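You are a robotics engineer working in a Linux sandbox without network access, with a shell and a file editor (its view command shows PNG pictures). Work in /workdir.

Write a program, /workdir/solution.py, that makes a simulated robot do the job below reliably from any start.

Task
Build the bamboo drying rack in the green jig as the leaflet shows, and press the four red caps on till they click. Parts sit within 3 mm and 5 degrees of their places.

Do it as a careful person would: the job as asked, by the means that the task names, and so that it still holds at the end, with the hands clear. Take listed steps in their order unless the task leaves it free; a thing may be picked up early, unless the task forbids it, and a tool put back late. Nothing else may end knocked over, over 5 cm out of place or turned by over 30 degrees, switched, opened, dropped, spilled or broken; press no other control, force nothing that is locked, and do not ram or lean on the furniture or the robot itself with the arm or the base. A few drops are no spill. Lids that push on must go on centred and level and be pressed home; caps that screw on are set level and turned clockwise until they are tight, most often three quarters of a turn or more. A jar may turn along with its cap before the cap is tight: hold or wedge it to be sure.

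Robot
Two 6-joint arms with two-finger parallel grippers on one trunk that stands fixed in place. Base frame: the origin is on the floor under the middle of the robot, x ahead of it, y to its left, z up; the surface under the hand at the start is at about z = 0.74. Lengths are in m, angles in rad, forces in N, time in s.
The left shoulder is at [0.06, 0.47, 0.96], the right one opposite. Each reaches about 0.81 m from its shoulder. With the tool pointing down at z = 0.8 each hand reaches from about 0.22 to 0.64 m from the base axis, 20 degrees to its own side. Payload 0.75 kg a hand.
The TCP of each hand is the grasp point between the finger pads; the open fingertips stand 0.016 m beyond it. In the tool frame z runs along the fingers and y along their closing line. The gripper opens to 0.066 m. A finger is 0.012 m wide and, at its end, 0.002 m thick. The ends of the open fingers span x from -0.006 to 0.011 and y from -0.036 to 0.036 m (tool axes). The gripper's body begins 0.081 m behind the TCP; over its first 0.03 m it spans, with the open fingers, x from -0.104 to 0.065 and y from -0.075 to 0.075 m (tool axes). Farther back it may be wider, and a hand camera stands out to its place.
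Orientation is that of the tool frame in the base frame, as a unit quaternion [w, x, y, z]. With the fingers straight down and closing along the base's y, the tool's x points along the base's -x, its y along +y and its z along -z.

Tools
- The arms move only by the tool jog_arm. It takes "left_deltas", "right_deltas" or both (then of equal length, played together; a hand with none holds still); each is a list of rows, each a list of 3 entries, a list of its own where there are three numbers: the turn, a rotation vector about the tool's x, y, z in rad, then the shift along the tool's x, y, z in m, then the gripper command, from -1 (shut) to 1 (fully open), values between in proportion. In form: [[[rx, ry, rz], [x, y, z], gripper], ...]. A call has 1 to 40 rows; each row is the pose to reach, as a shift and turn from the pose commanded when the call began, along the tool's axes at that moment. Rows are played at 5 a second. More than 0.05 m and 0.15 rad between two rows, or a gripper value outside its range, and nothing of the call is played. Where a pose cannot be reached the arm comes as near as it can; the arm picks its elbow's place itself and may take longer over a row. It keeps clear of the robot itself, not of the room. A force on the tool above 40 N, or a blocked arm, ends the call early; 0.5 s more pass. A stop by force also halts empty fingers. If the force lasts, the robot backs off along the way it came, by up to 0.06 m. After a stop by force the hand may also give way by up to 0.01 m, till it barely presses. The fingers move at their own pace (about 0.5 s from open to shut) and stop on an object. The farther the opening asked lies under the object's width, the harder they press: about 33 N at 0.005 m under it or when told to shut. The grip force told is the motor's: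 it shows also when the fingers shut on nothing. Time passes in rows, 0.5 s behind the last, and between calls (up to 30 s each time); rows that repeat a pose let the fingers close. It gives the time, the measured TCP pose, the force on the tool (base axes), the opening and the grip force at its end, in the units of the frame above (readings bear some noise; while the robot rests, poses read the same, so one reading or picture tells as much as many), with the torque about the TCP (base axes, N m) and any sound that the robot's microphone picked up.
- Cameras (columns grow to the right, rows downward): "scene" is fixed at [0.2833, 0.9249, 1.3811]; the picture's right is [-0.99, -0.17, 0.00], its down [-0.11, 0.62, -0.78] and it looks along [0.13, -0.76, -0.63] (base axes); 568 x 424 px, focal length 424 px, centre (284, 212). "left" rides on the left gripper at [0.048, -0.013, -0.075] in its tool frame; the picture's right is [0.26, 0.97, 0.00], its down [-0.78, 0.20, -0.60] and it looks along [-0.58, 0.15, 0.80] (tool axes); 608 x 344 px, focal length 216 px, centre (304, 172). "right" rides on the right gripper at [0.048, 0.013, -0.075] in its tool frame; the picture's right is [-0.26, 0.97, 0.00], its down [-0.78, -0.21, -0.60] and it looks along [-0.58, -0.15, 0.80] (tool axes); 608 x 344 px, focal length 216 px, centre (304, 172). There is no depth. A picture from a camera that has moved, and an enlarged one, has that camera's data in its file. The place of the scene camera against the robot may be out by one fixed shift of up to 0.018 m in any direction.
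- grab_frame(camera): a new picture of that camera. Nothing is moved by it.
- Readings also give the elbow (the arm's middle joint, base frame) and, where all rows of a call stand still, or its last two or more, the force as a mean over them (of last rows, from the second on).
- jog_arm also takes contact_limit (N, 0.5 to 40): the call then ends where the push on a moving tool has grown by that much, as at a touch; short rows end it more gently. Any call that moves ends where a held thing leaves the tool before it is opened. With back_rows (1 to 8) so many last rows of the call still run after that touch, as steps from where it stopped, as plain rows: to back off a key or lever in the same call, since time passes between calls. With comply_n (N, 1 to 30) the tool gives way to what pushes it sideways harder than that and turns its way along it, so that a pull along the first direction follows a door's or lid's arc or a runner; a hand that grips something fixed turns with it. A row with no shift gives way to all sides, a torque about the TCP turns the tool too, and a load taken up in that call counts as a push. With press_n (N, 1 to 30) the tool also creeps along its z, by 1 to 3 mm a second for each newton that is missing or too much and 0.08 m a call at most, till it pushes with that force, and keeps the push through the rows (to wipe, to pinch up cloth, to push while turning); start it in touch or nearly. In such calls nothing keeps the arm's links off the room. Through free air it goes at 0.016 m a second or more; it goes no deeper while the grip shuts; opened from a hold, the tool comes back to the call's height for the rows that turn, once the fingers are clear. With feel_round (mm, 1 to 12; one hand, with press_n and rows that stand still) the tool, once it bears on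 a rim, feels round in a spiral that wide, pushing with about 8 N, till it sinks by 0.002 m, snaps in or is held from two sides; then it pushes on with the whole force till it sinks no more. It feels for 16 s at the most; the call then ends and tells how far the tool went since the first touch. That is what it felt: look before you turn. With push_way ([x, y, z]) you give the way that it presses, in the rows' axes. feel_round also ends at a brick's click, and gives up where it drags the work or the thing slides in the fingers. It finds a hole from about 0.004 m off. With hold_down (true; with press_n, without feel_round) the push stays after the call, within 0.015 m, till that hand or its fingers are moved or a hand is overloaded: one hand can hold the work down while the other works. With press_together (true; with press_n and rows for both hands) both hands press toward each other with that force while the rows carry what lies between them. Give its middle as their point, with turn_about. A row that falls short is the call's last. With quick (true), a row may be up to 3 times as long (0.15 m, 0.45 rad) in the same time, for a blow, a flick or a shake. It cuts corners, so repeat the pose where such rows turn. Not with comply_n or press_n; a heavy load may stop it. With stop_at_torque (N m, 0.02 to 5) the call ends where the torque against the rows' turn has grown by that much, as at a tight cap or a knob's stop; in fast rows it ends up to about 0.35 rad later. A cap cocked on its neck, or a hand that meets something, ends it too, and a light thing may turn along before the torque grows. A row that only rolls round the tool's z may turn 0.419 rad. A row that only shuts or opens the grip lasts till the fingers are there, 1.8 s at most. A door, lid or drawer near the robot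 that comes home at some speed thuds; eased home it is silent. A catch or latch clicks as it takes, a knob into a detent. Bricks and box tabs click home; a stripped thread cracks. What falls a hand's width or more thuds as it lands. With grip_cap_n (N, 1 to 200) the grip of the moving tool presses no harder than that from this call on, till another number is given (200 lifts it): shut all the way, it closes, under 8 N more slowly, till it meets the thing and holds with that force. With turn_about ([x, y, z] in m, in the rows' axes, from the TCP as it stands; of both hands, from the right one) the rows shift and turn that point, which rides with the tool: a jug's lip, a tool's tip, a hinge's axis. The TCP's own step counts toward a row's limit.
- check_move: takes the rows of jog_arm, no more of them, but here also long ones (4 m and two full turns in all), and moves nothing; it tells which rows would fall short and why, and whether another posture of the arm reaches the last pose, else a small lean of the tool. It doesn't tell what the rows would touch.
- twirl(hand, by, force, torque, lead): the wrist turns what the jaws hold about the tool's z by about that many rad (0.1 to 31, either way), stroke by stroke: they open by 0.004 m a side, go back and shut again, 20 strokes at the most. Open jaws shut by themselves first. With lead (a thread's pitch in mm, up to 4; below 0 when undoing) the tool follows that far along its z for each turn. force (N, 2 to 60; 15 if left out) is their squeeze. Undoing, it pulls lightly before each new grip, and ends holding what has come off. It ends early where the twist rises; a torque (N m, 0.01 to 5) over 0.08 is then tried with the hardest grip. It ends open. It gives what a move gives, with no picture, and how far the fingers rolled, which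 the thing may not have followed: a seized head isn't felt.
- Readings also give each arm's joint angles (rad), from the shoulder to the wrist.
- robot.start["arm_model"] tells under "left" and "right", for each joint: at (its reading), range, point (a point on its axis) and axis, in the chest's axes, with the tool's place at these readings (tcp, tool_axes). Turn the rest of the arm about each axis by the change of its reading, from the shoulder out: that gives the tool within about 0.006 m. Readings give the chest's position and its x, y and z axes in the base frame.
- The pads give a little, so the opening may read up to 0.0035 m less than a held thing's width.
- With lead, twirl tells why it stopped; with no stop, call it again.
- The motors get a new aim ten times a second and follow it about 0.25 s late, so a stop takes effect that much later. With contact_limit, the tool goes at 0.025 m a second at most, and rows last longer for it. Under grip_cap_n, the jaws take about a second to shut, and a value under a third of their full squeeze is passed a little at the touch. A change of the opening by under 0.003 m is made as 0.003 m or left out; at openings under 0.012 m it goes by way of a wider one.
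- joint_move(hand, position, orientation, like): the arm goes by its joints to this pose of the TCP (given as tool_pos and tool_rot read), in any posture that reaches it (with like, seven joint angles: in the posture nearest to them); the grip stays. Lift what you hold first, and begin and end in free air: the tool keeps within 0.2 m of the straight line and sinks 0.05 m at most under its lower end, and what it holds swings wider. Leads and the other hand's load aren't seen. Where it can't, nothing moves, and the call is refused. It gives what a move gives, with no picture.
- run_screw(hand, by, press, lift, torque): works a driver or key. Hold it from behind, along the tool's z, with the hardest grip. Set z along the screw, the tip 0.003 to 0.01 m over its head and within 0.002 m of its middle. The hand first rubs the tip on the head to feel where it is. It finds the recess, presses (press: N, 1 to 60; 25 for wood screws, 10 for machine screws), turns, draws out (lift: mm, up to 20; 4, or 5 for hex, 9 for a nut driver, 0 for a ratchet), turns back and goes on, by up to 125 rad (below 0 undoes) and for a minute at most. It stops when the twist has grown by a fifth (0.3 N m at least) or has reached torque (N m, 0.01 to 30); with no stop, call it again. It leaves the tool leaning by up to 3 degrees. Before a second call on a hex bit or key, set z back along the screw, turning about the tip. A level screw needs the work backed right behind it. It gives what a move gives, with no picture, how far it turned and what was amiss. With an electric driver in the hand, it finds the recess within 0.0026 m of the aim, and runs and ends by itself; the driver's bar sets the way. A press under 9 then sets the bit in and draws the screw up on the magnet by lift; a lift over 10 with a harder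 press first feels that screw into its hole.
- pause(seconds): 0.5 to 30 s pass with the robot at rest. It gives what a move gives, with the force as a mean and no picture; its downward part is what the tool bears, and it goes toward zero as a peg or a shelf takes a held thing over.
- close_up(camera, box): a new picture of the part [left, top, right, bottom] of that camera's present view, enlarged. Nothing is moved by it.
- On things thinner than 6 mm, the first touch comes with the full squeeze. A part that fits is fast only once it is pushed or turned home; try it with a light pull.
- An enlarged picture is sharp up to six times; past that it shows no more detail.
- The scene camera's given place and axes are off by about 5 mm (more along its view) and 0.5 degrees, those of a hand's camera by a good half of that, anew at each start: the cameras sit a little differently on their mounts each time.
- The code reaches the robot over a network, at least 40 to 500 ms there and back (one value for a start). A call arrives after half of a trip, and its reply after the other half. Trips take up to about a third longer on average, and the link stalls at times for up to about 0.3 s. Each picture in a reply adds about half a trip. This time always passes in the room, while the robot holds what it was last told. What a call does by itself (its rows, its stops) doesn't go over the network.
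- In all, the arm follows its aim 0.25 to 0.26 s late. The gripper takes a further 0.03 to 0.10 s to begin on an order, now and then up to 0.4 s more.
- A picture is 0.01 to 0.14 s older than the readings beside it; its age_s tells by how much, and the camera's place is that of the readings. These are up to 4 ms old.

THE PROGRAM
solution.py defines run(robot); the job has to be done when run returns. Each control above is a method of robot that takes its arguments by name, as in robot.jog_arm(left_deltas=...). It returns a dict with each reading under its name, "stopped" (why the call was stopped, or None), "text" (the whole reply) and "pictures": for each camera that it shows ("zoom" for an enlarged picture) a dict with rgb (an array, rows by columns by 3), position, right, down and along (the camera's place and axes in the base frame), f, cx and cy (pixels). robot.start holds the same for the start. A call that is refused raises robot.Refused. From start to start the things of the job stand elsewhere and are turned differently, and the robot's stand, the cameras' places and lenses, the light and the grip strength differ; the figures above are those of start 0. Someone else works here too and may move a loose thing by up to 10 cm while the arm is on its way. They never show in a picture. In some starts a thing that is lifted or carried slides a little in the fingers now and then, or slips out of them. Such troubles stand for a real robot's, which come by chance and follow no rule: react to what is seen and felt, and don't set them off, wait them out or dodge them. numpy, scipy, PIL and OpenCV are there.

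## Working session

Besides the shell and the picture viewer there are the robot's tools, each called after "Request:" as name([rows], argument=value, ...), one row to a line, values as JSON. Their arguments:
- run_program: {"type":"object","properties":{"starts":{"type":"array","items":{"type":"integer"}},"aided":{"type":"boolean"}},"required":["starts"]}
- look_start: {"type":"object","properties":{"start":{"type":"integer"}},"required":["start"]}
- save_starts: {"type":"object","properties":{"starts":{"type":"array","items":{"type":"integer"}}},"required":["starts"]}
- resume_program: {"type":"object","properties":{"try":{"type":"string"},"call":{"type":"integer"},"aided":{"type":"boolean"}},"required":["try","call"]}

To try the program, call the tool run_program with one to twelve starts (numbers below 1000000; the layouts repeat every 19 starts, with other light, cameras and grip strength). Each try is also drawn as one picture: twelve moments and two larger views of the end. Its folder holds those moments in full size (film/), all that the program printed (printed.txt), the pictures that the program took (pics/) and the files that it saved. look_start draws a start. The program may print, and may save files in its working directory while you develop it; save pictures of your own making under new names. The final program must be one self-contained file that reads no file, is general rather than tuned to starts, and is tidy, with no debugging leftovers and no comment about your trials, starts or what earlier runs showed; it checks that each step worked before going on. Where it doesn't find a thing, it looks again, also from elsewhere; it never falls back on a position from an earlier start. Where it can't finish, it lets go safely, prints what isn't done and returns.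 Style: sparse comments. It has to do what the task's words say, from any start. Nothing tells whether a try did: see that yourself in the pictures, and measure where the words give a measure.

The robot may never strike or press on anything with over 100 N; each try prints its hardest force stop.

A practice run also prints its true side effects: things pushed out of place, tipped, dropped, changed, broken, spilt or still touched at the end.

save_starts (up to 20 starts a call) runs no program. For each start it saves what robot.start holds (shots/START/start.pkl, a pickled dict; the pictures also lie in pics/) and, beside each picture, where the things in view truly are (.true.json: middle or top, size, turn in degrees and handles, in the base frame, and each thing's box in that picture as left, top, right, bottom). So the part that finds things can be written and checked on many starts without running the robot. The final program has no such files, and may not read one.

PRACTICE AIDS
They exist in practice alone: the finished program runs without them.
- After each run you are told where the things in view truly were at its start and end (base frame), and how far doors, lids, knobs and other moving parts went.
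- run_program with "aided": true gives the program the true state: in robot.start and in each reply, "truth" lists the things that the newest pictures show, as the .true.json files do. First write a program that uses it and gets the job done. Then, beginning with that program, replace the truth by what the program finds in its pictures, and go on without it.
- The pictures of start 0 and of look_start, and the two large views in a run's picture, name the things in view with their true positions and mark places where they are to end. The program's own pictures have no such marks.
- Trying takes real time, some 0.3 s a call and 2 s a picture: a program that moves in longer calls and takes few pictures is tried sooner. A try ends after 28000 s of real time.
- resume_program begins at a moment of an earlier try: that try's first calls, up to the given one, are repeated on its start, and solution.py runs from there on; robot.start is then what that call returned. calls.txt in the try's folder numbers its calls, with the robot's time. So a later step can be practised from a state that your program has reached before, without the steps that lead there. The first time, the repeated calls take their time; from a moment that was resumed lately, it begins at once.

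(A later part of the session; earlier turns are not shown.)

```bash
cd /workdir; cat dev/src/i_build.py
```

```text
# ---------------------------------------------------------------- handling

# How far above its seat a part first meets what guides it in, and how far from its middle those guides are.
ENTRY = {"foot": 0.006, "rail": 0.036, "slat": 0.008, "cover": 0.02, "cap": 0.012}
GUIDE_X = {"rail": HOLE_X, "slat": DOWEL_X, "cover": HOLE_X, "cap": 0.0}
RUN_UP = 0.018
SWINGS = np.array([1, 1, -1, -1, 1, 1, -1, -1, 0]) * 1.2 * DEG
# A foot goes in with one corner first: that corner's x, y and z in mm, roll and pitch in degrees, push and weight in N.
SLIDE = [(-2.5, -2.5, 1.5, 12, 2.3, 0, 0), (1.5, 1.5, 0, 12, 2.3, 0, 1.5), (1.5, 1.5, 0, 12, 1, 3.5, 2.5),
         (1, 1.5, 0, 0, 0, 2.5, 5), (0, 0, 0, 0, 0, 0, 4)]
# How a part may lie off between the pads: held firmly, pivoted, slid, and held by a dowel or by its corners.
FIRM = np.array([1.2 * MM, 0.5 * MM, 1 * MM, 1.2 * DEG, 0.7 * DEG, 0.4 * DEG])
PIVOTED = np.array([1.2 * MM, 0.5 * MM, 1.2 * MM, 1.2 * DEG, 6 * DEG, 0.4 * DEG])
SLID = np.array([10 * MM, 0.6 * MM, 4 * MM, 2 * DEG, 4 * DEG, 0.5 * DEG])
ASKEW = np.array([5 * MM, 5 * MM, 4 * MM, 12 * DEG, 6 * DEG, 4 * DEG])
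CAP_HELD = [np.array([2.5 * MM, 0.4 * MM, 2.5 * MM, DEG, pitch * DEG, 0.4 * DEG]) for pitch in (0.7, 15)]
COCKED = np.cos(8 * DEG)
SEARCH = np.array([(0, 0), (1, 1), (-1, -1), (0, 0), (1, -1), (-1, 1)]) * MM


def clicked(arm):
    return "snap" in arm.heard or "click" in arm.heard


def pinched(part, held, gap):
    """The pose in the hand, centred between the pads and squared up to them."""
    x, _, z = apply(inv(held), [0, 0, 0.011])
    if part.kind == "cap" or part.kind == "foot" and gap < 0.015:
        pinch, closing = [round(x / DOWEL_X) * DOWEL_X, 0, z], held[1, :3] * [1, 1, 0]
    else:
        pinch, closing = [x, 0, part.shape.height / 2], held[1, :3] * [0, 1, abs(held[1, 2]) > 0.15]
    R = rot(np.cross(held[:3, :3] @ unit(closing), [0, 1, 0])) @ held[:3, :3]
    return pose(R, apply(held, pinch) * [1, 0, 1] - R @ pinch)


class Builder(Planner):
    """Takes, carries and seats the parts."""

    def __init__(self, robot):
        super().__init__(robot)
        self.held = None
        self.origin = None
        self.search = cycle(SEARCH)
        self.play = 1.2 * MM

    def target(self, kind, seat):
        """The seat, moved to suit the parts under it as they really lie."""
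        T = self.jig @ seat
        if kind == "foot":
            return T
        if kind == "slat":
            guides = [apply(rail.T, [k * NOTCH_PITCH, 0, 0.008]) for rail in self.placed("rail") for k in range(-2, 3)]
        else:
            guides = [apply(foot.T, [x, 0, 0.05]) for foot in self.placed("foot") for x in (-DOWEL_X, DOWEL_X)]
        local = apply(inv(T), guides)
        if kind == "cap":
            return T @ shift(*local[norm(local[:, :2], axis=1).argmin(), :2])
        a, b = sorted(local[np.abs(local[:, 1]) < 0.02, :2].tolist())
        x, y = np.mean([a, b], axis=0)
        return T @ pose(rz(np.arctan2(b[1] - a[1], b[0] - a[0])), (x / 2 if kind == "slat" else x, y, 0))

    def lower(self, arm, goal, entry=0.0, within=None):
        """Steers down to the entry above the goal, and lingers there until it is within so much sideways.

        Ends at a touch; returns the height that is left."""
        free, lingered, asked, last = 0.8 + 1.2 / norm(arm.tool[:2, 3] - arm.shoulder[:2]), 0, 0.0, None
        for _ in range(60):
            tool = arm.tool
            miss, turn = goal[:3, 3] - tool[:3, 3], rotvec(goal[:3, :3] @ tool[:3, :3].T)
            left = -miss[2]
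            trace("lower", arm, miss, turn, free)
            if asked and last[0] - left > 0.7 * asked:
                free = max(free, min(arm.force[2], free + 0.7))
                arm.note_trail(last[1])
            elif arm.force[2] > free + (6 if last is None else 2.5):
                break
            aligned = within is None or lingered > 6 or norm(miss[:2]) + 0.07 * abs(turn[2]) < within
            if left < entry + 0.5 * MM or within and aligned and left < entry + 3 * MM:
                break
            asked, last = min(np.clip((left - entry) / 3, 1.5 * MM, 6 * MM), left + 0.3 * MM), (left, arm.q)
            if not aligned and left < entry + 4 * MM:
                asked, lingered = 0, lingered + 1
            asked += np.clip(-arm.lag, 0, 4 * MM)
            arm.nudge(np.r_[0.6 * miss[:2], -asked], 0.6 * turn * (norm(turn) > 0.23 * DEG))
        return left

    def sink(self, arm, goal):
        """Goes straight down until it bears on something; returns the height that is left above the goal."""
        firm, last = 4 + 1.2 / norm(arm.tool[:2, 3] - arm.shoulder[:2]), np.inf
        for _ in range(20):
            left = arm.tool[2, 3] - goal[2, 3]
            trace("lower", arm, goal[:3, 3] - arm.tool[:3, 3], np.zeros(3), firm)
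            if left < 0 or arm.force[2] > firm + 6 * (last - left > 1.5 * MM):
                break
            arm.nudge([0, 0, -np.clip(left / 2, 3 * MM, 6 * MM)])
            last = left
        return left

    def slide(self, arm, goal):
        """Steers sideways to the goal."""
        way = unit((goal - arm.tool)[:3, 3] * [1, 1, 0])
        arm.take_up(way)
        for _ in range(12):
            miss = (goal - arm.tool)[:3, 3] * [1, 1, 0]
            trace("lower", arm, goal[:3, 3] - arm.tool[:3, 3], np.zeros(3), 1)
            if miss @ way < 0.3 * MM:
                break
            arm.nudge(0.5 * miss + 0.2 * MM * way)

    def draw_out(self, arm, goal):
        """Steers straight up to the goal, turning evenly on the way."""
        if norm((goal - arm.tool)[:2, 3]) > 1.5 * MM:
            self.slide(arm, goal)
        arm.take_up((0, 0, 1))
        for _ in range(30):
            miss = goal[:3, 3] - arm.tool[:3, 3]
            trace("lower", arm, miss, np.zeros(3), 0)
            if miss[2] < 0:
                break
            turn = rotvec(goal[:3, :3] @ arm.tool[:3, :3].T)
            arm.nudge(np.r_[0.6 * miss[:2], 3 * MM], turn * min(0.5, 4 * MM / miss[2]))

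    def stir(self, arm, part, rim, held):
        """Bears lightly on the rim and circles wider and wider. Tells whether both ends dropped in, and the hold."""
        arm.nudge([0, 0, (rim - arm.tool @ held)[2, 3] - MM], rows=2)
        start, push = arm.command, arm.yielding(np.array([0, 0, -2.5]))
        out = unit((start[:3, 3] - arm.shoulder) * [1, 1, 0])
        axes = np.array([5 * MM * out, np.cross([0, 0, 9 * MM], out)])
        level = (rim @ inv(held))[2, 3]
        for lap in range(7):
            path = []
            for i, swing in enumerate(SWINGS * (part.kind != "cap")):
                t = lap + (i + 1) / len(SWINGS)
                step = min(t / 5, 1) * np.array([np.cos(np.pi * t), np.sin(np.pi * t)]) @ axes
                path.append(moved(start, min(t, 1) * push + np.r_[step[:2], -0.5 * MM * t, 0, 0, swing]))
            arm.play(path)
            trace("peck", part.kind, "stirred", arm.tool[2, 3] - level)
            if arm.tool[2, 3] < level - 3.5 * MM:
                held = self.in_hand(arm, part, arm.picture())
                T = inv(rim) @ arm.tool @ held
                tilt = GUIDE_X[part.kind] * abs(T[2, 0])
                trace("peck", part.kind, "high end", T[2, 3] + tilt)
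                if part.kind == "cap" and T[2, 2] < COCKED or tilt > 6 * MM and T[2, 3] + tilt > -2 * MM:
                    break
                if T[2, 3] + tilt < -2 * MM:
                    return True, held
        return False, held

    def check_hold(self, arm):
        if arm.gap < 0.003:
            raise Trouble(f"the {arm.hand} hand is empty")

    def check_place(self, arm, part):
        """Makes sure, from close by, that the part still lies where it was measured, and refines that."""
        view, shape, round_part = arm.picture(), part.shape, part.kind == "cap"
        others = nearby(self.things(part), part.T)
        spread = as_it_lies(np.array([0.0025 if round_part else 0.001, 0.0025, 0.001, 0.02, 0.005, 0.01]), part.T)
        fit = Fit(shape, part.T, [view], spread, others, (5, 3, 1.5))
        colours = resemblance([view], crest(shape, fit.T), shape.material, (shape, fit.T), [])[1]
        colour, bare = colours[shape.material], colours[TABLE]
        if part.kind == "foot":
            colour, bare = max(colour, resemblance([view], shape.pegs, DOWEL, (shape, fit.T), [])[1][DOWEL], 0.3), 0
        off = (apply(fit.T, shape.core) - apply(part.T, shape.core)) * [1, 1, 0]
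        gone = fit.share + colour < 0.75 or bare > 0.12
        trace("pregrasp", part, fit, bare, colour)
        if not round_part:
            off -= np.outer(off @ part.T[:3, 0], part.T[:3, 0])
            gone = gone or has_slid(view, shape, fit, others)
        if gone or norm(off, axis=1).max() > 0.006:
            raise Trouble(f"a {part.kind} has been moved")
        part.T = shift(*off.mean(0)) @ part.T

    def rise(self, arm):
        arm.take_up((0, 0, 1))
        arm.move(shift(z=0.03) @ arm.tool, arm.raised(arm.tool, self.clear_height), pace=0.02)

    def bring(self, arm, goal):
        """Carries what the hand holds to the goal, well above the dowels; a foot held by its dowel hangs low."""
        self.travel(arm, goal, self.clear_height + (0.055 if 0.003 < arm.gap < 0.015 else 0.015))

    def grasp(self, part, way):
        arm = way.arm
        self.take_over(arm)
        self.failed.append(as_gripped(part) @ way.grip)
        for arm.opening in (way.opening, 2 * part.shape.bounds[1, 1] + 0.007):
            self.travel(arm, shift(z=0.03 + part.shape.height / 2) @ as_gripped(part) @ way.grip, self.clear_height)
            self.check_place(arm, part)
            if self.lower(arm, as_gripped(part) @ way.grip) < 0.004:
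                break
        else:
            raise Trouble(f"the fingers did not get round a {part.kind}")
        self.check_place(arm, part)
        arm.set_fingers(0)
        self.check_hold(arm)
        self.held, self.origin = pinched(part, inv(arm.tool) @ part.T, arm.gap), None
        trace("picked", arm, part, self.held)
        self.failed[-1] = way.end @ way.grip

    def pick(self, part, way):
        self.grasp(part, way)
        self.origin = way.arm.tool
        self.rise(way.arm)

    def in_hand(self, arm, part, view):
        """Measures how the part lies between the fingers."""
        self.check_hold(arm)
        tool = view.tool()
        turn = pose(rz(np.arctan2(-self.held[1, 0], self.held[1, 1]) * (part.kind == "cap")))
        guess, others = tool @ self.held @ turn, nearby(self.things(part), tool)
        askew = part.kind != "cap" and (arm.gap < 0.015 or abs(self.held[1, 2]) > 0.15)
        pivot = apply(inv(guess) @ tool, [0, 0, 0.011])
        fit = firm = Fit(part.shape, guess, [view], FIRM, others, (4, 2, 1), pivot=pivot)
        trace("in_hand", "in_hand", fit, guess)
        for spread, x, gain in ((ASKEW if askew else PIVOTED, 0, 0.05), *((SLID, x, 0.2) for x in (0, -0.008, 0.008))):
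            if fit.share + gain > 0.98:
                break
            loose = Fit(part.shape, guess, [view], spread, others, (12, 8, 4, 2, 1), guess @ shift(x), pivot=pivot)
            trace("in_hand", "   try %.0f" % (spread[0] * 1e3), loose, guess)
            if loose.share > fit.share + gain and loose.support > fit.support + 4:
                fit = loose
                trace("in_hand", "LOOSE %.0f" % (spread[0] * 1e3), fit, guess)
        if fit.share < 0.35:
            raise Trouble(f"a {part.kind} has shifted in the hand")
        T = self.cap_in_hand(arm, shift(*apply(fit.T, pivot) - apply(guess, pivot)) @ guess, pivot) if part.kind == "cap" else fit.T
        held = inv(tool) @ T @ inv(turn)
        if fit is not firm or part.kind == "cap":
            self.held = pinched(part, held, arm.gap)
        return held

    def cap_in_hand(self, arm, guess, pivot):
        """Only an enlarged picture tells how near the camera a cap is, and whether it has turned between the pads."""
        cap = SHAPES["cap"]
        view = self.frame(arm, apply(guess, np.vstack([circle(0, 0.0095, z)[0] for z in (0, cap.height)])), 10)
        straight, turned = (Fit(cap, guess, [view], spread, reaches=(4, 2, 1), pivot=pivot) for spread in CAP_HELD)
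        trace("in_hand", "   cap", straight, guess)
        trace("in_hand", "   cap turned", turned, guess)
        fit = turned if (inv(guess) @ turned.T)[2, 2] < COCKED else straight
        return fit.T if fit.share > 0.6 else guess

    def let_go(self, arm, opening):
        self.failed.pop()
        arm.set_fingers(opening)
        self.rise(arm)

    def lay_down(self, part, way):
        arm = way.arm
        self.bring(arm, shift(z=0.07) @ way.end @ way.grip)
        held = self.in_hand(arm, part, arm.picture())
        flat = rolled(held, part.shape, -roll_of(way.end @ way.grip @ held)) if part.kind in THIN else held
        goal = way.end @ inv(flat)
        arm.move(shift(z=0.03) @ goal, pace=0.02)
        self.lower(arm, goal, 0.003)
        self.sink(arm, shift(z=-0.014) @ goal)
        part.T = arm.tool @ flat
        part.T[2, 3] = part.T[2, 3] if part.kind in THIN else way.end[2, 3]
        arm.take_up()
        self.let_go(arm, way.opening)

    def topple(self, part, way):
        """Sets a part that has tipped over on an edge, past its balance, and draws the fingers away."""
        arm, goal = way.arm, way.end @ toppling(part, way.turns) @ way.grip
        self.bring(arm, shift(z=0.05) @ goal)
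        self.check_hold(arm)
        self.lower(arm, goal, 0.003)
        self.sink(arm, shift(z=-0.002) @ goal)
        arm.take_up()
        arm.set_fingers(arm.gap + 0.008)
        arm.move(arm.tool @ shift(z=-0.025), pace=0.005)
        self.let_go(arm, arm.opening)
        part.T = lying(way.end, part.shape, quarters(part.T) - way.turns)

    def sight(self, arm, part):
        """One picture tells how the part lies in the hand and by how much its seat lies off."""
        view = arm.picture()
        held = self.in_hand(arm, part, view)
        off = self.anchor(view, part, held=[(part.shape, view.tool() @ held)])
        trace("anchor", off, self.jig, part, view.tool() @ held)
        return held, off

    def tipped(self, end, held, signs):
        corner = signs * [SHAPES["foot"].length / 2, HALF_WIDTH, 0]
        return [end @ shift(*corner + signs * at * MM) @ pose(ry(signs[0] * pitch * DEG) @ rx(-signs[1] * roll * DEG))
                @ shift(*-corner) @ inv(held) for *at, roll, pitch, _, _ in SLIDE]

    def bear(self, arm, T, force):
        """Brings the tool toward T, pushing with that force."""
        arm.glide(arm.motor_pose(T, force)[0], (0.25, 0.5, 0.75, 1, 1))

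    def slide_in(self, arm, part, end, held):
        """Sets one corner of a foot into the pocket, slides it up to the walls and lays it flat."""
        corners = [np.array([1 if inv(held)[0, 3] > 0 else -1, side, 1]) for side in (-1, 1)]
        corner = min(corners, key=lambda signs: arm.effort(self.tipped(end, held, signs)[0]))
        arm.move(shift(z=0.006 + RUN_UP) @ self.tipped(end, held, corner)[0], pace=0.015)
        held, off = self.sight(arm, part)
        path = self.tipped(off @ end, held, corner)
        self.lower(arm, path[0])
        self.origin = None
        toward = unit((path[1] - path[0])[:3, 3] * [1, 1, 0])
        for T, (*_, push, weight) in zip(path[1:], SLIDE[1:]):
            self.bear(arm, T, push * toward - [0, 0, weight])
            trace("slide", arm, T)
        return inv(off) @ arm.tool @ held

    def press(self, arm, goal):
        """Pushes straight down, harder and harder, till the cap clicks."""
        for push in (9, 13, 17, 22, 27, 32, 0):
            push *= not clicked(arm) and arm.tool[2, 3] > goal[2, 3] - 3 * MM
            self.bear(arm, shift(z=arm.tool[2, 3] - goal[2, 3]) @ goal, [0, 0, -push])
            trace("press", arm, goal)
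            if not push:
                return clicked(arm)

    def insert(self, arm, part, end, held):
        """Lowers the part into its seat; where it stays on the rim, lifts it and tries again."""
        kind, entry, origin = part.kind, ENTRY[part.kind], self.origin
        arm.heard = ""
        for aside in (np.zeros(2), next(self.search), next(self.search)):
            above = shift(z=entry + RUN_UP) @ end @ inv(held)
            arm.move(shift(z=0.02) @ above, above, pace=0.01)
            held, off = self.sight(arm, part)
            seat = off @ end
            aside = aside - 0.4 * MM * unit(arm.tool[:2, 3] - arm.shoulder[:2])
            self.lower(arm, shift(*aside) @ seat @ inv(held), entry + 0.5 * MM, MM)
            self.origin = None
            entered, held = self.stir(arm, part, shift(z=entry) @ seat, held)
            goal = shift(z=2 * MM * (kind == "cover")) @ seat @ inv(held)
            if entered:
                arm.take_up((0, 0, -1))
                left = self.lower(arm, goal, 1 * MM)
                if left > 2 * MM:
                    left = self.sink(arm, goal)
                trace("peck", kind, "in", left)
                if kind == "cap":
                    held = self.in_hand(arm, part, arm.picture())
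                entered = left < min(entry - 4 * MM, 8 * MM) and (kind != "cap" or (arm.tool @ held)[2, 2] > COCKED)
            if entered or clicked(arm):
                if kind == "cap":
                    self.press(arm, goal)
                return inv(off) @ arm.tool @ held
            self.draw_out(arm, shift(z=entry + 2 * MM) @ arm.tool if kind == "cap" else shift(z=entry + 6 * MM) @ goal)
            self.origin = origin
        raise Trouble(f"a {kind} did not go in")

    def centre(self, arm, part, end):
        """Slides a slat along its notches to the middle."""
        held = inv(arm.tool) @ part.T
        for left in range(4, -1, -1):
            arm.take_up()
            miss = (end - arm.tool @ held)[:3, 3] @ end[:3, 0]
            trace("lower", arm, miss * end[:3, 0], np.zeros(3), 2)
            if not left or abs(miss) < 0.7 * MM:
                break
            self.slide(arm, shift(*miss * end[:3, 0]) @ arm.tool)
        return arm.tool @ held

    def fit_in(self, part, way, seat):
        arm = way.arm
        self.bring(arm, shift(z=ENTRY[part.kind] + 0.05) @ way.end @ inv(self.held))
        held = self.in_hand(arm, part, arm.picture())
        part.T = (self.slide_in if part.kind == "foot" else self.insert)(arm, part, way.end, held)
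        if part.kind == "cap" and clicked(arm):
            part.seat = seat
        if part.kind == "slat":
            part.T = self.centre(arm, part, way.end)
        else:
            arm.take_up()
        trace("seated", arm, part, way.end)
        self.let_go(arm, min(way.opening, 0.04))

    def press_home(self, arm, target):
        """Presses with the shut fingertips on a cap that stands on its dowel; tells whether it is home."""
        tools = target @ shift(z=0.013) @ grips("cap")[0]
        goal = tools[(grips("cap")[1] + arm.effort(tools)).argmin()]
        self.take_over(arm)
        arm.opening, arm.heard = 0, ""
        self.travel(arm, shift(z=0.03) @ goal, self.clear_height)
        self.lower(arm, goal)
        home = self.press(arm, goal) or abs(arm.tool[2, 3] - goal[2, 3]) < 2.5 * MM
        self.rise(arm)
        return home

    def sits(self, part, seat, lengthwise=3.5 * MM):
        T = inv(self.jig @ seat) @ part.T
        x, y, z = np.abs(T[:3, 3])
        half = part.shape.length / 2
        highest = T[2, 3] + half * abs(T[2, 0]) + HALF_WIDTH * abs(T[2, 1])
        return x < lengthwise and max(y + half * abs(T[1, 0]), z, highest) < 3.5 * MM

    def refine(self, part, guess, views):
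        """Fits a part that is known to lie flat in its seat."""
        spread = np.array([(3 if part.kind == "slat" else 0.7) * MM, 0.7 * MM, 0.2 * MM, 0.002, 0.001, 0.004])
        others = nearby(self.things(part), guess)
        part.T = Fit(part.shape, guess, views, spread, others, (2, 1), part.T, 0.2 * MM).T

    def judge(self, part, seat, views):
        """Measures a part that lies at the seat; it counts as placed if it sits there."""
        left_at, part.seat = part.T, None
        part.T = target = min(variants(part.kind, self.target(part.kind, seat)), key=lambda T: norm(T - left_at))
        self.measure(part, views, left_at)
        if self.sits(part, seat):
            self.refine(part, target, views)
            if part.kind != "slat" or abs((inv(target) @ part.T)[0, 3]) < self.play:
                part.seat = seat
        trace("verify", self, part, seat)

    def follow_guides(self, views):
        """Feet and rails have some play, so they are measured again."""
        for part in self.placed("foot") + self.placed("rail"):
            self.refine(part, part.T, views)

    def verify(self, arm, part, seat):
        views = self.views_of(arm, part)
        for view in views:
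            self.anchor(view, part)
        self.judge(part, seat, views)
        if part.placed and part.kind in ("rail", "slat", "cover"):
            self.follow_guides(views)

    def review(self):
        """Looks the rack over; a slat or a top part that has left its seat counts as loose again."""
        placed = [part for kind in SHAPES for part in self.placed(kind)]
        if not placed:
            return
        arm, views = self.nearest_arm(self.jig[:3, 3]), []
        for side in (-1, 1):
            half = [(x, side * y, 0.03) for x in np.linspace(-0.1, 0.1, 6) for y in np.linspace(0, 0.135, 4)]
            views += self.look_twice(arm, apply(self.jig, half), -side * self.jig[:3, 1], 0.22)
        for view in views:
            self.anchor(view, *placed)
        self.follow_guides(views)
        kind = placed[-1].kind if self.open_seats() else "slat"
        for part in self.placed(kind) if kind != "cap" else ():
            with suppress(Trouble):
                self.judge(part, part.seat, views)

    def choose(self, kind, target):
        for wide in (None, False, True):
            if wide is not None:
                self.survey(wide, [(kind, target)])
            if self.loose(kind):
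                parts = [part for part in self.loose(kind) if overlap(target, part.T, kind)] or self.loose(kind)
                ways = [(self.direct(part, target), part) for part in parts]
                return min(ways, key=lambda w: w[0].cost if w[0] else 100 + norm(w[1].middle - target[:3, 3]))
        raise Missing(f"no {kind} was found")

    def step(self, kind, seat):
        """Brings one part a step nearer to the seat."""
        target = self.target(kind, seat)
        way, part = self.choose(kind, target)
        arm = way.arm if way else self.nearest_arm(part.middle)
        if kind != "cap" and norm(part.T[:3, 3] - target[:3, 3]) < 0.005:
            self.verify(arm, part, seat)
        else:
            self.measure(part, self.views_of(arm, part, heading(part.T @ way.grip) + np.pi if way else None))
        if kind == "cap" and norm(part.T[:2, 3] - target[:2, 3]) < 0.008 and self.press_home(arm, target):
            part.T, part.seat = target, seat
        if part.placed:
            return
        way = self.direct(part, target, self.grip_costs(part))
        trace("way", part, way, "direct")
        if way and kind == "slat" and self.sits(part, seat, 0.012):
            self.grasp(part, way)
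            part.T = self.centre(way.arm, part, way.end)
            self.let_go(way.arm, min(way.opening, 0.04))
        elif kind == "slat" and self.placed("cover"):
            raise Missing("a slat is out of place under the covers")
        elif way:
            self.pick(part, way)
            self.fit_in(part, way, seat)
        else:
            self.pass_on(part, target)
        if way and kind != "cap":
            self.verify(way.arm, part, seat)

    def pass_on(self, part, target):
        way = self.detour(part, target, self.grip_costs(part))
        trace("way", part, way, "relay")
        if way is None:
            raise Trouble(f"a {part.kind} is out of reach")
        self.pick(part, way)
        (self.topple if quarters(part.T) else self.lay_down)(part, way)

    def fetch_ahead(self):
        """Brings near those caps that the rack would put out of reach."""
        for part in self.loose("cap"):
            if self.carry(part, part.T, variants("cap", part.T), later=True):
                continue
            try:
                self.measure(part, self.views_of(self.nearest_arm(part.middle), part))
                self.pass_on(part, self.jig @ SEATS[-1][1])
            except Trouble as trouble:
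                print(f"Trouble: {trouble}.")
                self.free_hands()

    def free_hands(self):
        """Puts back what is still held, unless it has entered its seat; opens both hands and raises them."""
        for arm in self.arms.values():
            for attempt in range(4):
                try:
                    if arm.opening == 0 and arm.gap > 0.003 and self.origin is not None and attempt < 2:
                        self.bring(arm, shift(z=0.04) @ self.origin)
                        self.lower(arm, self.origin)
                    if arm.opening == 0:
                        arm.set_fingers(0.04)
                    if arm.tool[2, 3] < self.clear_height - 0.02:
                        arm.nudge([0, 0, self.clear_height - arm.command[2, 3]], rows=8)
                    break
                except Trouble as trouble:
                    print(f"Trouble: {trouble}.")

    def open_seats(self, count=None):
        return [(kind, seat) for kind, seat in SEATS[:count] if not any(part.seat is seat for part in self.parts)]

    def fill(self, count):
        """Fills the first so many seats in their order."""
        tries, lost = Counter(), False
        while self.open_seats(count):
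            kind, seat = self.open_seats(count)[0]
            tries[id(seat)] += 1
            if tries[id(seat)] > 12:
                raise Missing(f"a {kind} could not be seated")
            try:
                if lost:
                    self.free_hands()
                    self.review()
                    self.survey(expected=[(kind, self.jig @ seat)])
                lost = False
                self.step(*self.open_seats(count)[0])
            except Trouble as trouble:
                print(f"Trouble: {trouble}.")
                lost = True

    def build(self):
        self.find_jig()
        self.calibrate()
        self.survey()
        self.fetch_ahead()
        for count in (sum(kind in ("foot", "rail", "slat") for kind, _ in SEATS), len(SEATS)):
            for self.play in np.array([1.3, 1.6, 1.9, 2.2]) * MM:
                self.fill(count)
                self.review()
                if not self.open_seats(count):
                    break
        self.fill(len(SEATS))


def run(robot):
    builder = Builder(robot)
    try:
        builder.build()
    except (Trouble, Missing, robot.Refused) as trouble:
        print(f"Stopped: {trouble}. Not done: {', '.join(kind for kind, _ in builder.open_seats())}.")
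        builder.free_hands()
    for arm in builder.arms.values():
        builder.park(arm)
```

```bash
cd /workdir; cat dev/src/g_bench.py dev/src/h_plan.py
```

```text
LOOK_TURNS = [(yaw, lean) for yaw in np.arange(-12, 12) * np.pi / 12 for lean in np.arange(-0.3, 0.65, 0.15)]
LOOK_ROTATIONS = np.array([tool_turn(*turn) for turn in LOOK_TURNS])
LOOK_SIGHTS = unit(np.array([(x, y, 1) for x in (-0.15, -0.3, -0.5, -0.8) for y in (-0.4, 0, 0.4)]))


class Bench(Eyes):
    """Keeps track of the parts."""

    def __init__(self, robot):
        super().__init__(robot)
        self.parts = []
        self.bearers = {}
        self.views = []

    @property
    def clear_height(self):
        return self.table + 0.125

    def things(self, *without):
        return [(JIG, self.jig)] + [(part.shape, part.T) for part in self.parts if part not in without]

    def placed(self, kind):
        return [part for part in self.parts if part.kind == kind and part.placed]

    def loose(self, kind):
        return [part for part in self.parts if part.kind == kind and not part.placed]

    def on_jig(self, T):
        return (np.abs(apply(inv(self.jig), T[:3, 3])) < JIG.bounds[1])[:2].all()

    def lookout(self, arm, points, side, distance, yaw, earlier):
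        """The best tool pose to see the points from: about that far to that side, and away from the earlier views."""
        first, lens = self.robot.start["pictures"][arm.hand], arm.lens()
        centre, size = np.array([first["cx"], first["cy"]]), np.array(first["rgb"].shape[1::-1])
        free = unhidden(lens, OPEN, first["f"], centre, size)
        turn, sight, far = (a.ravel() for a in np.meshgrid(np.arange(len(LOOK_TURNS)), np.arange(len(LOOK_SIGHTS)),
                                                           [0.85, 1, 1.2, 1.5, 1.9]))
        T = np.tile(np.eye(4), (len(turn), 1, 1))
        T[:, :3, :3] = R = LOOK_ROTATIONS[turn]
        back = -np.einsum("nij,nj->ni", R, LOOK_SIGHTS[sight])
        T[:, :3, 3] = p = points.mean(0) + back * distance * far[:, None] - R @ lens[:3, 3]
        effort = arm.effort(T)
        fine = np.isfinite(effort) & (p[:, 2] > self.table + 0.115) & (arm.side * p[:, 1] > -0.2)
        fine &= (p[:, 0] > 0.18) & (p[:, 0] < self.jig[0, 3] + 0.2)
        T, turn, back, far, effort = T[fine], turn[fine], back[fine], far[fine], effort[fine]
        X = apply(inv(lens), (points - T[:, None, :3, 3]) @ T[:, :3, :3])
        uv = (first["f"] * X[..., :2] / np.maximum(X[..., 2:], 1e-3) + centre).astype(int)
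        inside = ((uv > 8) & (uv < size - 8)).all(-1)
        uv *= inside[..., None]
        shown = (inside & (free[uv[..., 1], uv[..., 0]] > 0)).mean(1)
        yaws, leans = np.array(LOOK_TURNS)[turn].T
        cost = 1.2 * np.log(far) + 2 * norm(back - unit(np.array(side)), axis=1) - 5 * shown + 0.1 * effort
        cost += 0.25 * np.abs(wrap(yaws - yaw)) + 0.2 * np.abs(leans)
        for view in earlier:
            cost += 3 * np.exp(-(norm(back - unit(view.T[:3, 3] - points.mean(0)), axis=1) / 0.3) ** 2)
        for i in np.argsort(cost)[:200]:
            if arm.posture(T[i]) is not None:
                return T[i]
        raise Trouble("a place is out of sight")

    def look(self, arm, points, side=(0, 0, 1), distance=0.22, yaw=None, earlier=()):
        self.take_over(arm)
        goal = self.lookout(arm, points, side, distance, heading(arm.tool) + np.pi if yaw is None else yaw, earlier)
        arm.opening = OPEN
        self.travel(arm, goal, self.clear_height)
        return self.frame(arm, points, 22)

    def look_twice(self, arm, points, across, distance, yaw=None):
        first = self.look(arm, points, [0, 0, 1] - 0.35 * across, distance, yaw)
        return [first, self.look(arm, points, [0, 0, 1] + 0.35 * across, distance, yaw, [first])]

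    def look_down(self, x, y, half, arm=None):
        arm = arm or self.arms["left" if y > 0 else "right"]
        steps = np.linspace(-half, half, 6)
        points = np.array([(x + dx, y + dy, self.table + 0.01) for dx in steps for dy in steps])
        return self.look(arm, points, distance=2.4 * half, yaw=0)

    def scan(self, wide):
        """Pictures of the whole table and their chart; places that the fingers hid are looked at again."""
        x, y = self.jig[:2, 3]
        columns = np.array([0.56, 0.33, 0.11, -0.11, -0.33, -0.56] if wide else [0.44, 0.22, 0, -0.22, -0.44])
        rows = (-0.07, 0.08, 0.23) if wide else (-0.01, 0.2)
        views = [self.look_down(x + dx, y + dy, 0.14)
                 for i, dy in enumerate(columns) for dx in rows[::(-1) ** i]]
        chart = Chart((x - 0.24, y - 0.68), (0.64, 1.32), self.table + 0.014, 0.003)
        for view in views:
            chart.add(view)
        wanted = (np.abs(chart.points[..., :2] - [x + 0.09, y]) < [0.21, 0.52]).all(-1)
        for _ in range(4):
            blind = cv2.blur((wanted & (chart.weight < 0.05)).astype(np.float32), (15, 15))
            if blind.max() < 0.05:
                break
            spot = chart.points.reshape(-1, 3)[blind.argmax()]
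            wanted &= norm(chart.points - spot, axis=-1) > 0.04
            with suppress(Trouble):
                views.append(self.look_down(*spot[:2], 0.08))
                chart.add(views[-1])
        return views, chart

    def survey(self, wide=False, expected=()):
        """Lists the loose parts anew."""
        views, chart = self.scan(wide)
        expected = list(expected) + [(part.kind, part.T) for part in self.parts if not part.placed]
        self.parts = [part for part in self.parts if part.placed]
        for kind in SHAPES:
            guesses = [T for name, T in expected if name == kind]
            for guess in guesses + [settled(SHAPES[kind], T, self.things()) for T in candidates(chart, kind, self.table)]:
                known = self.placed(kind) + self.loose(kind)
                beyond = guess[0, 3] > self.jig[0, 3] + (0.24 if kind == "slat" else 0.38)
                if len(known) == COUNTS[kind] or beyond or any(overlap(part.T, guess, kind) for part in known):
                    continue
                T = confirm(kind, guess, views, self.things(), 1 * MM, (4 if kind in THIN else 1.5) * MM)
                if T is None or any(overlap(part.T, T, kind) for part in known):
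                    continue
                if kind != "slat" or self.on_jig(T) or stands_out(views, SHAPES[kind], T, self.things()):
                    self.parts.append(Part(kind, T))
        for kind in THIN:
            self.bearers.setdefault(kind, [part.T for part in self.loose(kind)
                                           if part.T[2, 3] > self.table + 0.008 and norm(part.T[2, :2]) < 0.03])
        trace("survey", self, chart, views)

    def views_of(self, arm, part, yaw=None):
        shape = part.shape
        points = apply(part.T, np.vstack([shape.core, shape.pegs, shape.bounds, shape.bounds * [1, -1, 1]]))
        across = unit(np.cross([0, 0, 1], part.T[:3, 0]))
        if part.kind == "cap":
            points = part.middle + 0.025 * np.array([(1, 0, 0), (-1, 0, 0), (0, 1, 0), (0, -1, 0), (0, 0, 0)])
        if part.kind == "cap" and quarters(part.T) % 2 == 0:
            across = unit(np.cross([0, 0, 1], part.middle - arm.shoulder))
        self.views = self.look_twice(arm, points, across, 0.2 if shape.length < 0.25 else 0.23, yaw)
        return self.views

    def measure(self, part, views, *guesses):
        for guess in (part.T, *guesses):
            T = confirm(part.kind, guess, views, self.things(part), 0.35 * MM, (1.5 if part.kind == "cap" else 4) * MM)
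            if T is not None:
                part.T = T
                return
        raise Trouble(f"a {part.kind} is not where it was expected")

    def anchor(self, view, *without, held=()):
        """The small shift by which the jig and the rack lie off in this view; the view is corrected by it."""
        riders = [(part.shape, part.T) for part in self.parts if part.placed and part not in without]
        hiding = [(part.shape, part.T) for part in self.parts if not part.placed or part in without] + list(held)
        spread = np.r_[[1.5 * MM] * 3, [0.15 * DEG] * 3]
        fit = Fit(JIG, self.jig, [view], spread, nearby(hiding, self.jig), (4, 2, 1), riders=riders)
        off = fit.T @ inv(self.jig)
        view.T = inv(off) @ view.T
        return off


# ---------------------------------------------------------------- grips

TIP = 0.016
TIPPING = 12 * DEG
LEANS = np.arange(-20, 51, 5) * DEG
LAST_RESORT = 15
GRIP_OPENINGS = (0.044, 0.038, 0.033)
BODY = np.array([(x, y, -0.081) for x in np.linspace(-0.104, 0.065, 14) for y in np.linspace(-0.075, 0.075, 13)
                 if abs(x) < 0.045 or abs(y) < 0.04])
Carry = namedtuple("Carry", "cost arm grip end opening turns")


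@lru_cache
def finger_points(opening):
    blade = [(x * (0.006 + 0.22 * back), y * (0.003 + 0.5 * back), TIP - back)
             for back in (0, 0.006, 0.013, 0.021, 0.03, 0.04, 0.055) for x in (-1, 0, 1) for y in (0, 1)]
    knuckle = [(a + 2 * b) / 3 for a in FINGER_HULLS[1] for b in FINGER_HULLS[1]]
    finger = np.vstack([blade, knuckle]) + [0, opening / 2, 0]
    return np.vstack([finger, finger * [1, -1, 1]])


def grip_at(x, floor, yaw, lean, back):
    """The tool pose that has its pads, that far behind their tips, at x and the tips' lowest edge at the floor."""
    R = tool_turn(yaw, lean)
    z = floor + back * np.cos(lean) + 0.006 * abs(np.sin(lean))
    return pose(R, np.array([x, 0, z]) - R @ [0, 0, TIP - back])


@lru_cache
def grips(kind, style="flat"):
    """Tool poses in the frame by which the part is gripped, and their costs."""
    round_about, outward = np.arange(24) * np.pi / 12, LEANS[LEANS > -0.01]
    if kind == "cap" and style == "tipped":
        found = [(grip_at(0, 0.004 * (k % 2 == 0), k * np.pi / 2, lean, 0.004), 2 * (k % 2 == 0)) for k in range(4)
                 for lean in np.arange(-35, 51, 5) * DEG]
    elif kind == "cap":
        found = [(grip_at(0, 0.005, yaw, lean, 0.006), (lean / 0.4) ** 2) for yaw in round_about for lean in outward]
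        found += [(grip_at(0, 0.009, yaw, lean * DEG, 0.005), LAST_RESORT) for yaw in round_about for lean in (50, 55)]
    elif style == "dowel":
        found = [(grip_at(x, 0.024, yaw, lean, 0.01), (lean / 0.5) ** 2 + 2 * np.cos(yaw) ** 2)
                 for x in (-DOWEL_X, DOWEL_X) for yaw in round_about for lean in outward]
    else:
        floor, best = (0.001 if kind in THIN else 0.003), (0.021 if kind in ("rail", "cover") else 0)
        found = [(grip_at(x, floor, yaw, lean, 0.004), (lean / 0.45) ** 2 + ((abs(x) - best) / 0.028) ** 2
                  + 1.5 * (kind == "cover" and x * np.cos(yaw) >= 0))
                 for x in np.arange(-2, 3) * 0.021 for yaw in (0, np.pi) for lean in LEANS]
    return tuple(np.array(column) for column in zip(*found))


def variants(kind, T):
    count = 24 if kind == "cap" else 2
    return np.array([T @ pose(rz(2 * np.pi * i / count)) for i in range(count)])


def as_gripped(part):
    """The pose by which to set the fingers: a strip that lies rolled is taken across its corners."""
    roll = roll_of(part.T)
    if quarters(part.T):
        return shift(z=part.shape.height / 2 - 0.004) @ rolled(part.T, part.shape, -roll)
    if abs(roll) < 4 * DEG or part.kind not in THIN:
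        return rolled(part.T, part.shape, -roll)
    if abs(roll) < 12 * DEG:
        return part.T
    kept = np.sign(roll) * np.clip(abs(roll) - 20 * DEG, 0, 20 * DEG)
    lowest = HALF_WIDTH * abs(np.sin(roll)) + part.shape.height / 2 * (np.cos(roll) - np.cos(kept))
    return shift(z=0.022 * abs(np.sin(kept)) - lowest) @ rolled(part.T, part.shape, kept - roll)


def toppling(part, turns):
    """How a tipped part is held on its stop so that, let go, it topples by none or one quarter turn toward upright."""
    sides = np.array([part.shape.bounds[1, 1], part.shape.height / 2])
    high, wide = sides if quarters(part.T) % 2 else sides[::-1]
    angle = np.arctan(wide / high) + 12 * DEG
    if part.kind == "cap":
        angle = (62 if quarters(part.T) == 2 else 51) * DEG
    angle *= turns
    return pose(rx(-angle), (0, -0.007 * turns, high * np.cos(angle) + wide * abs(np.sin(angle)))) @ shift(z=-0.004)


class Planner(Bench):
    """Chooses arm and grip for a part, and a stop on the way where one hand cannot do it alone."""

    def __init__(self, robot):
        super().__init__(robot)
        self.failed = []
        self.care = 1.0

    def doubt(self, tools):
        """Extra costs for tool poses like those in which something went wrong."""
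        return sum(4 * np.exp(-(norm(tools[..., :3, 3] - T[:3, 3], axis=-1) / 0.018) ** 2
                              - 6 * (1 - (tools[..., :3, 1] @ T[:3, 1]) ** 2)) for T in self.failed)

    def room(self, tool, opening, things):
        """How much room the open hand has in that pose."""
        fingers, body = apply(tool, finger_points(opening)), apply(tool, BODY)
        gaps = [body[:, 2].min() - self.table - 0.016]
        for shape, T in nearby(things, tool, 0.33):
            gaps += [shape.distance(apply(inv(T), fingers)).min(), shape.distance(apply(inv(T), body)).min() - 0.012]
        return min(gaps)

    def opening_for(self, tool, things):
        for margin in (0.004, 0.002, 0):
            for opening in GRIP_OPENINGS:
                if self.room(tool, opening, things) > margin:
                    return opening
        return None

    def reachable(self, arm, tool):
        return all(arm.posture(shift(z=z) @ tool, self.care) is not None for z in (0, self.clear_height - tool[2, 3]))

    def carry(self, part, start, ends, end_costs=0.0, style="flat", extra=0.0, later=False, turns=0):
        """The best way for one hand to bring the part from the start to one of the ends, or None.

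        Later means: when the rack stands."""
        G, costs = grips(part.kind, style)
        H = toppling(part, turns) @ G if style == "tipped" else G
        above = (H[:, 2, :3] @ BODY.T).min(1) + H[:, 2, 3] > 0.015
        costs = np.where(above & (costs * self.care < LAST_RESORT), costs, np.inf)
        arms, things = list(self.arms.values()), self.things(part)
        if later:
            things = self.things(part, *(other for other in self.parts if other.kind != "cap"))
            things += [(SHAPES[kind], self.jig @ seat) for kind, seat in SEATS if kind != "cap"]
        table = np.array([costs + extra + arm.effort(start @ G) + arm.effort(ends[:, None] @ H) for arm in arms])
        table += np.reshape(end_costs, (-1, 1)) + self.doubt(start @ G) + self.doubt(ends[:, None] @ H)
        rolls = [pose(rx(a)) for a in ((-TIPPING, TIPPING) if (part.kind, style) == ("foot", "flat") else (0,))]
        for _ in range(150):
            a, e, g = np.unravel_index(table.argmin(), table.shape)
            if not np.isfinite(table[a, e, g]):
                break
            opening = self.opening_for(start @ G[g], things) if self.reachable(arms[a], start @ G[g]) else None
            if opening is None:
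                table[a, :, g] = np.inf
            elif (self.room(ends[e] @ H[g], 0.03, things) < -0.001
                  or not all(self.reachable(arms[a], ends[e] @ roll @ H[g]) for roll in rolls)):
                table[a, e, g] = np.inf
            else:
                return Carry(table[a, e, g], arms[a], G[g], ends[e], opening, turns)
        return None

    def onward_costs(self, kind, stops, ends, end_costs=0.0):
        """What it costs to bring a part from each of the stops on to the best of the ends."""
        G, costs = grips(kind)
        return np.min([(costs + (arm.effort(ends[:, None] @ G) + np.reshape(end_costs, (-1, 1))).min(0)
                        + arm.effort(stops[:, None] @ G)).min(1) for arm in self.arms.values()], axis=0)

    def footprint(self, part, margin):
        length, width = part.shape.bounds[1, :2] + margin
        return np.array([(x, y, 0) for x in np.linspace(-length, length, int(length / 0.005) + 2)
                         for y in np.linspace(-width, width, int(width / 0.006) + 2)])

    def vacant(self, part, T, margin):
        P = np.vstack([apply(T, self.footprint(part, margin)) + [0, 0, z] for z in (0.004, part.shape.height - 0.004)])
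        return all(shape.distance(apply(inv(S), P)).min() > 0.002 for shape, S in nearby(self.things(part), T))

    def rests(self, part):
        """Known places where the part can be laid down."""
        stops = []
        if part.kind == "foot":
            stops = [self.jig @ pose(rz(yaw), (x, y, 0)) for x in (-0.05, 0, 0.05) for y in np.arange(-3, 4) * 0.025
                     for yaw in np.arange(24) * np.pi / 12]
            stops = [T for T in stops if (np.abs(apply(inv(self.jig) @ T, self.footprint(part, 0))[:, :2]) < [0.125, 0.15]).all()]
        if part.kind in THIN:
            on_teeth = [self.jig @ shift(0, k * NOTCH_PITCH, 0.034) for k in (-1.5, -0.5, 0.5, 1.5) if part.kind == "slat"]
            stops = [T for S in on_teeth + self.bearers[part.kind] for T in variants(part.kind, pose(rz(heading(S)), S[:3, 3]))]
        return [T for T in stops if self.vacant(part, T, 0.007)]

    def bare_spots(self, part, around):
        """Places on the bare table near a point, after a fresh look."""
        chart = Chart(around - 0.25, (0.5, 0.5), self.table, 0.004)
        for dx in (-0.07, 0.07):
            chart.add(self.look_down(around[0] + dx, around[1], 0.14))
        bare = cv2.blur(chart.evidence(TABLE, FOOT), (2, 2)) > 0
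        margin = np.array([0.012, 0.022]) if part.kind != "cap" else 0.028 if quarters(part.T) else 0.012
        outline, stops = self.footprint(part, margin), []
        turns = [0] if part.kind == "cap" else np.arange(12) * np.pi / 6
        step = 0.01 if part.kind == "cap" else 0.025
        for x in np.arange(max(around[0] - 0.15, self.jig[0, 3] - 0.05), min(around[0] + 0.15, self.jig[0, 3] + 0.2), step):
            for y in np.arange(-0.15, 0.15, step) + around[1]:
                for turn in turns:
                    T = pose(rz(turn), (x, y, self.table))
                    i, j = np.clip((apply(T, outline)[:, :2] - chart.corner) / chart.cell + 0.5, 0, len(bare) - 1).astype(int).T
                    if bare[i, j].mean() > 0.97 and self.vacant(part, T, margin):
                        stops.append(T)
        return stops

    def relay(self, part, stops, target, extra, twice=False):
        """The best way to one of the stops from which the part can be taken to the target, or to a second stop."""
        if not stops:
            return None
        kind, stops, ends = part.kind, np.array(stops), variants(part.kind, target)
        onward = self.onward_costs(kind, stops, ends)
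        if twice:
            onward = self.onward_costs(kind, stops, stops, onward)
            onward += 30 * norm(stops[:, :2, 3] - target[:2, 3], axis=1)
        style, turns = "tipped" if quarters(part.T) else "flat", 0 if twice else np.sign(quarters(part.T))
        order = np.argsort(onward + 1e-3 * norm(stops[:, :3, 3] - part.middle, axis=1))[:150 if kind == "cap" else 1200]
        stops, onward = stops[order], onward[order]
        if kind == "cap":
            stops, onward = np.concatenate([variants("cap", T) for T in stops]), np.repeat(onward, 24)
        for _ in range(10):
            way = self.carry(part, as_gripped(part), stops, onward, style, extra, turns=turns)
            if way is None and (kind, style) == ("foot", "flat"):
                way = self.carry(part, as_gripped(part), stops, onward, "dowel")
            if way is None and quarters(part.T) == 2:
                part.T = part.T @ pose(rz(np.pi / 5))
            elif way is None or twice or self.carry(part, way.end, ends, later=kind == "cap"):
                return way
            else:
                onward[norm(stops[:, :3, 3] - way.end[:3, 3], axis=1) < 0.005] = np.inf
        return None

    def detour(self, part, target, extra):
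        """The way to a stop, for a part that no hand can take straight to the target."""
        stops = self.rests(part)
        way = self.relay(part, stops, target, extra)
        places = np.array([self.jig[0, 3], self.jig[1, 3] / 2 - 0.1]), part.middle[:2]
        for around in places[::-1 if part.kind in ("rail", "cover") else 1]:
            if way is None:
                stops += self.bare_spots(part, around)
                way = self.relay(part, stops, target, extra)
        for self.care, twice in ((1.0, True), (0.2, False), (0.2, True)):
            way = way or self.relay(part, stops, target, extra, twice)
        self.care = 1.0
        return way

    def direct(self, part, target, extra=0.0):
        if abs(roll_of(part.T)) > 12 * DEG:
            return None
        return self.carry(part, as_gripped(part), variants(part.kind, target), extra=extra)

    def grip_costs(self, part):
        """Extra costs for fingers that would come down on clutter beside a cap, or hold a rolled strip off centre."""
        if part.kind in THIN and abs(roll_of(part.T)) > 12 * DEG and not quarters(part.T):
            return ((grips(part.kind)[0] @ [0, 0, TIP, 1])[:, 0] / 0.02) ** 2
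        if part.kind != "cap" or quarters(part.T):
            return 0.0
        tools = part.T @ grips("cap")[0]
        tips = np.array([(x, s * y, TIP, 1) for x in (-0.005, 0.005) for y in (0.017, 0.023, 0.029) for s in (-1, 1)])
        P = (tools @ tips.T).transpose(0, 2, 1)[..., :3]
        P[..., 2] = part.T[2, 3]
        bare = np.max([view.likeness(view.colours(view.project(P)))[..., [TABLE, FOOT]].sum(-1) for view in self.views], axis=0)
        return 5 * (1 - bare.mean(1))
```

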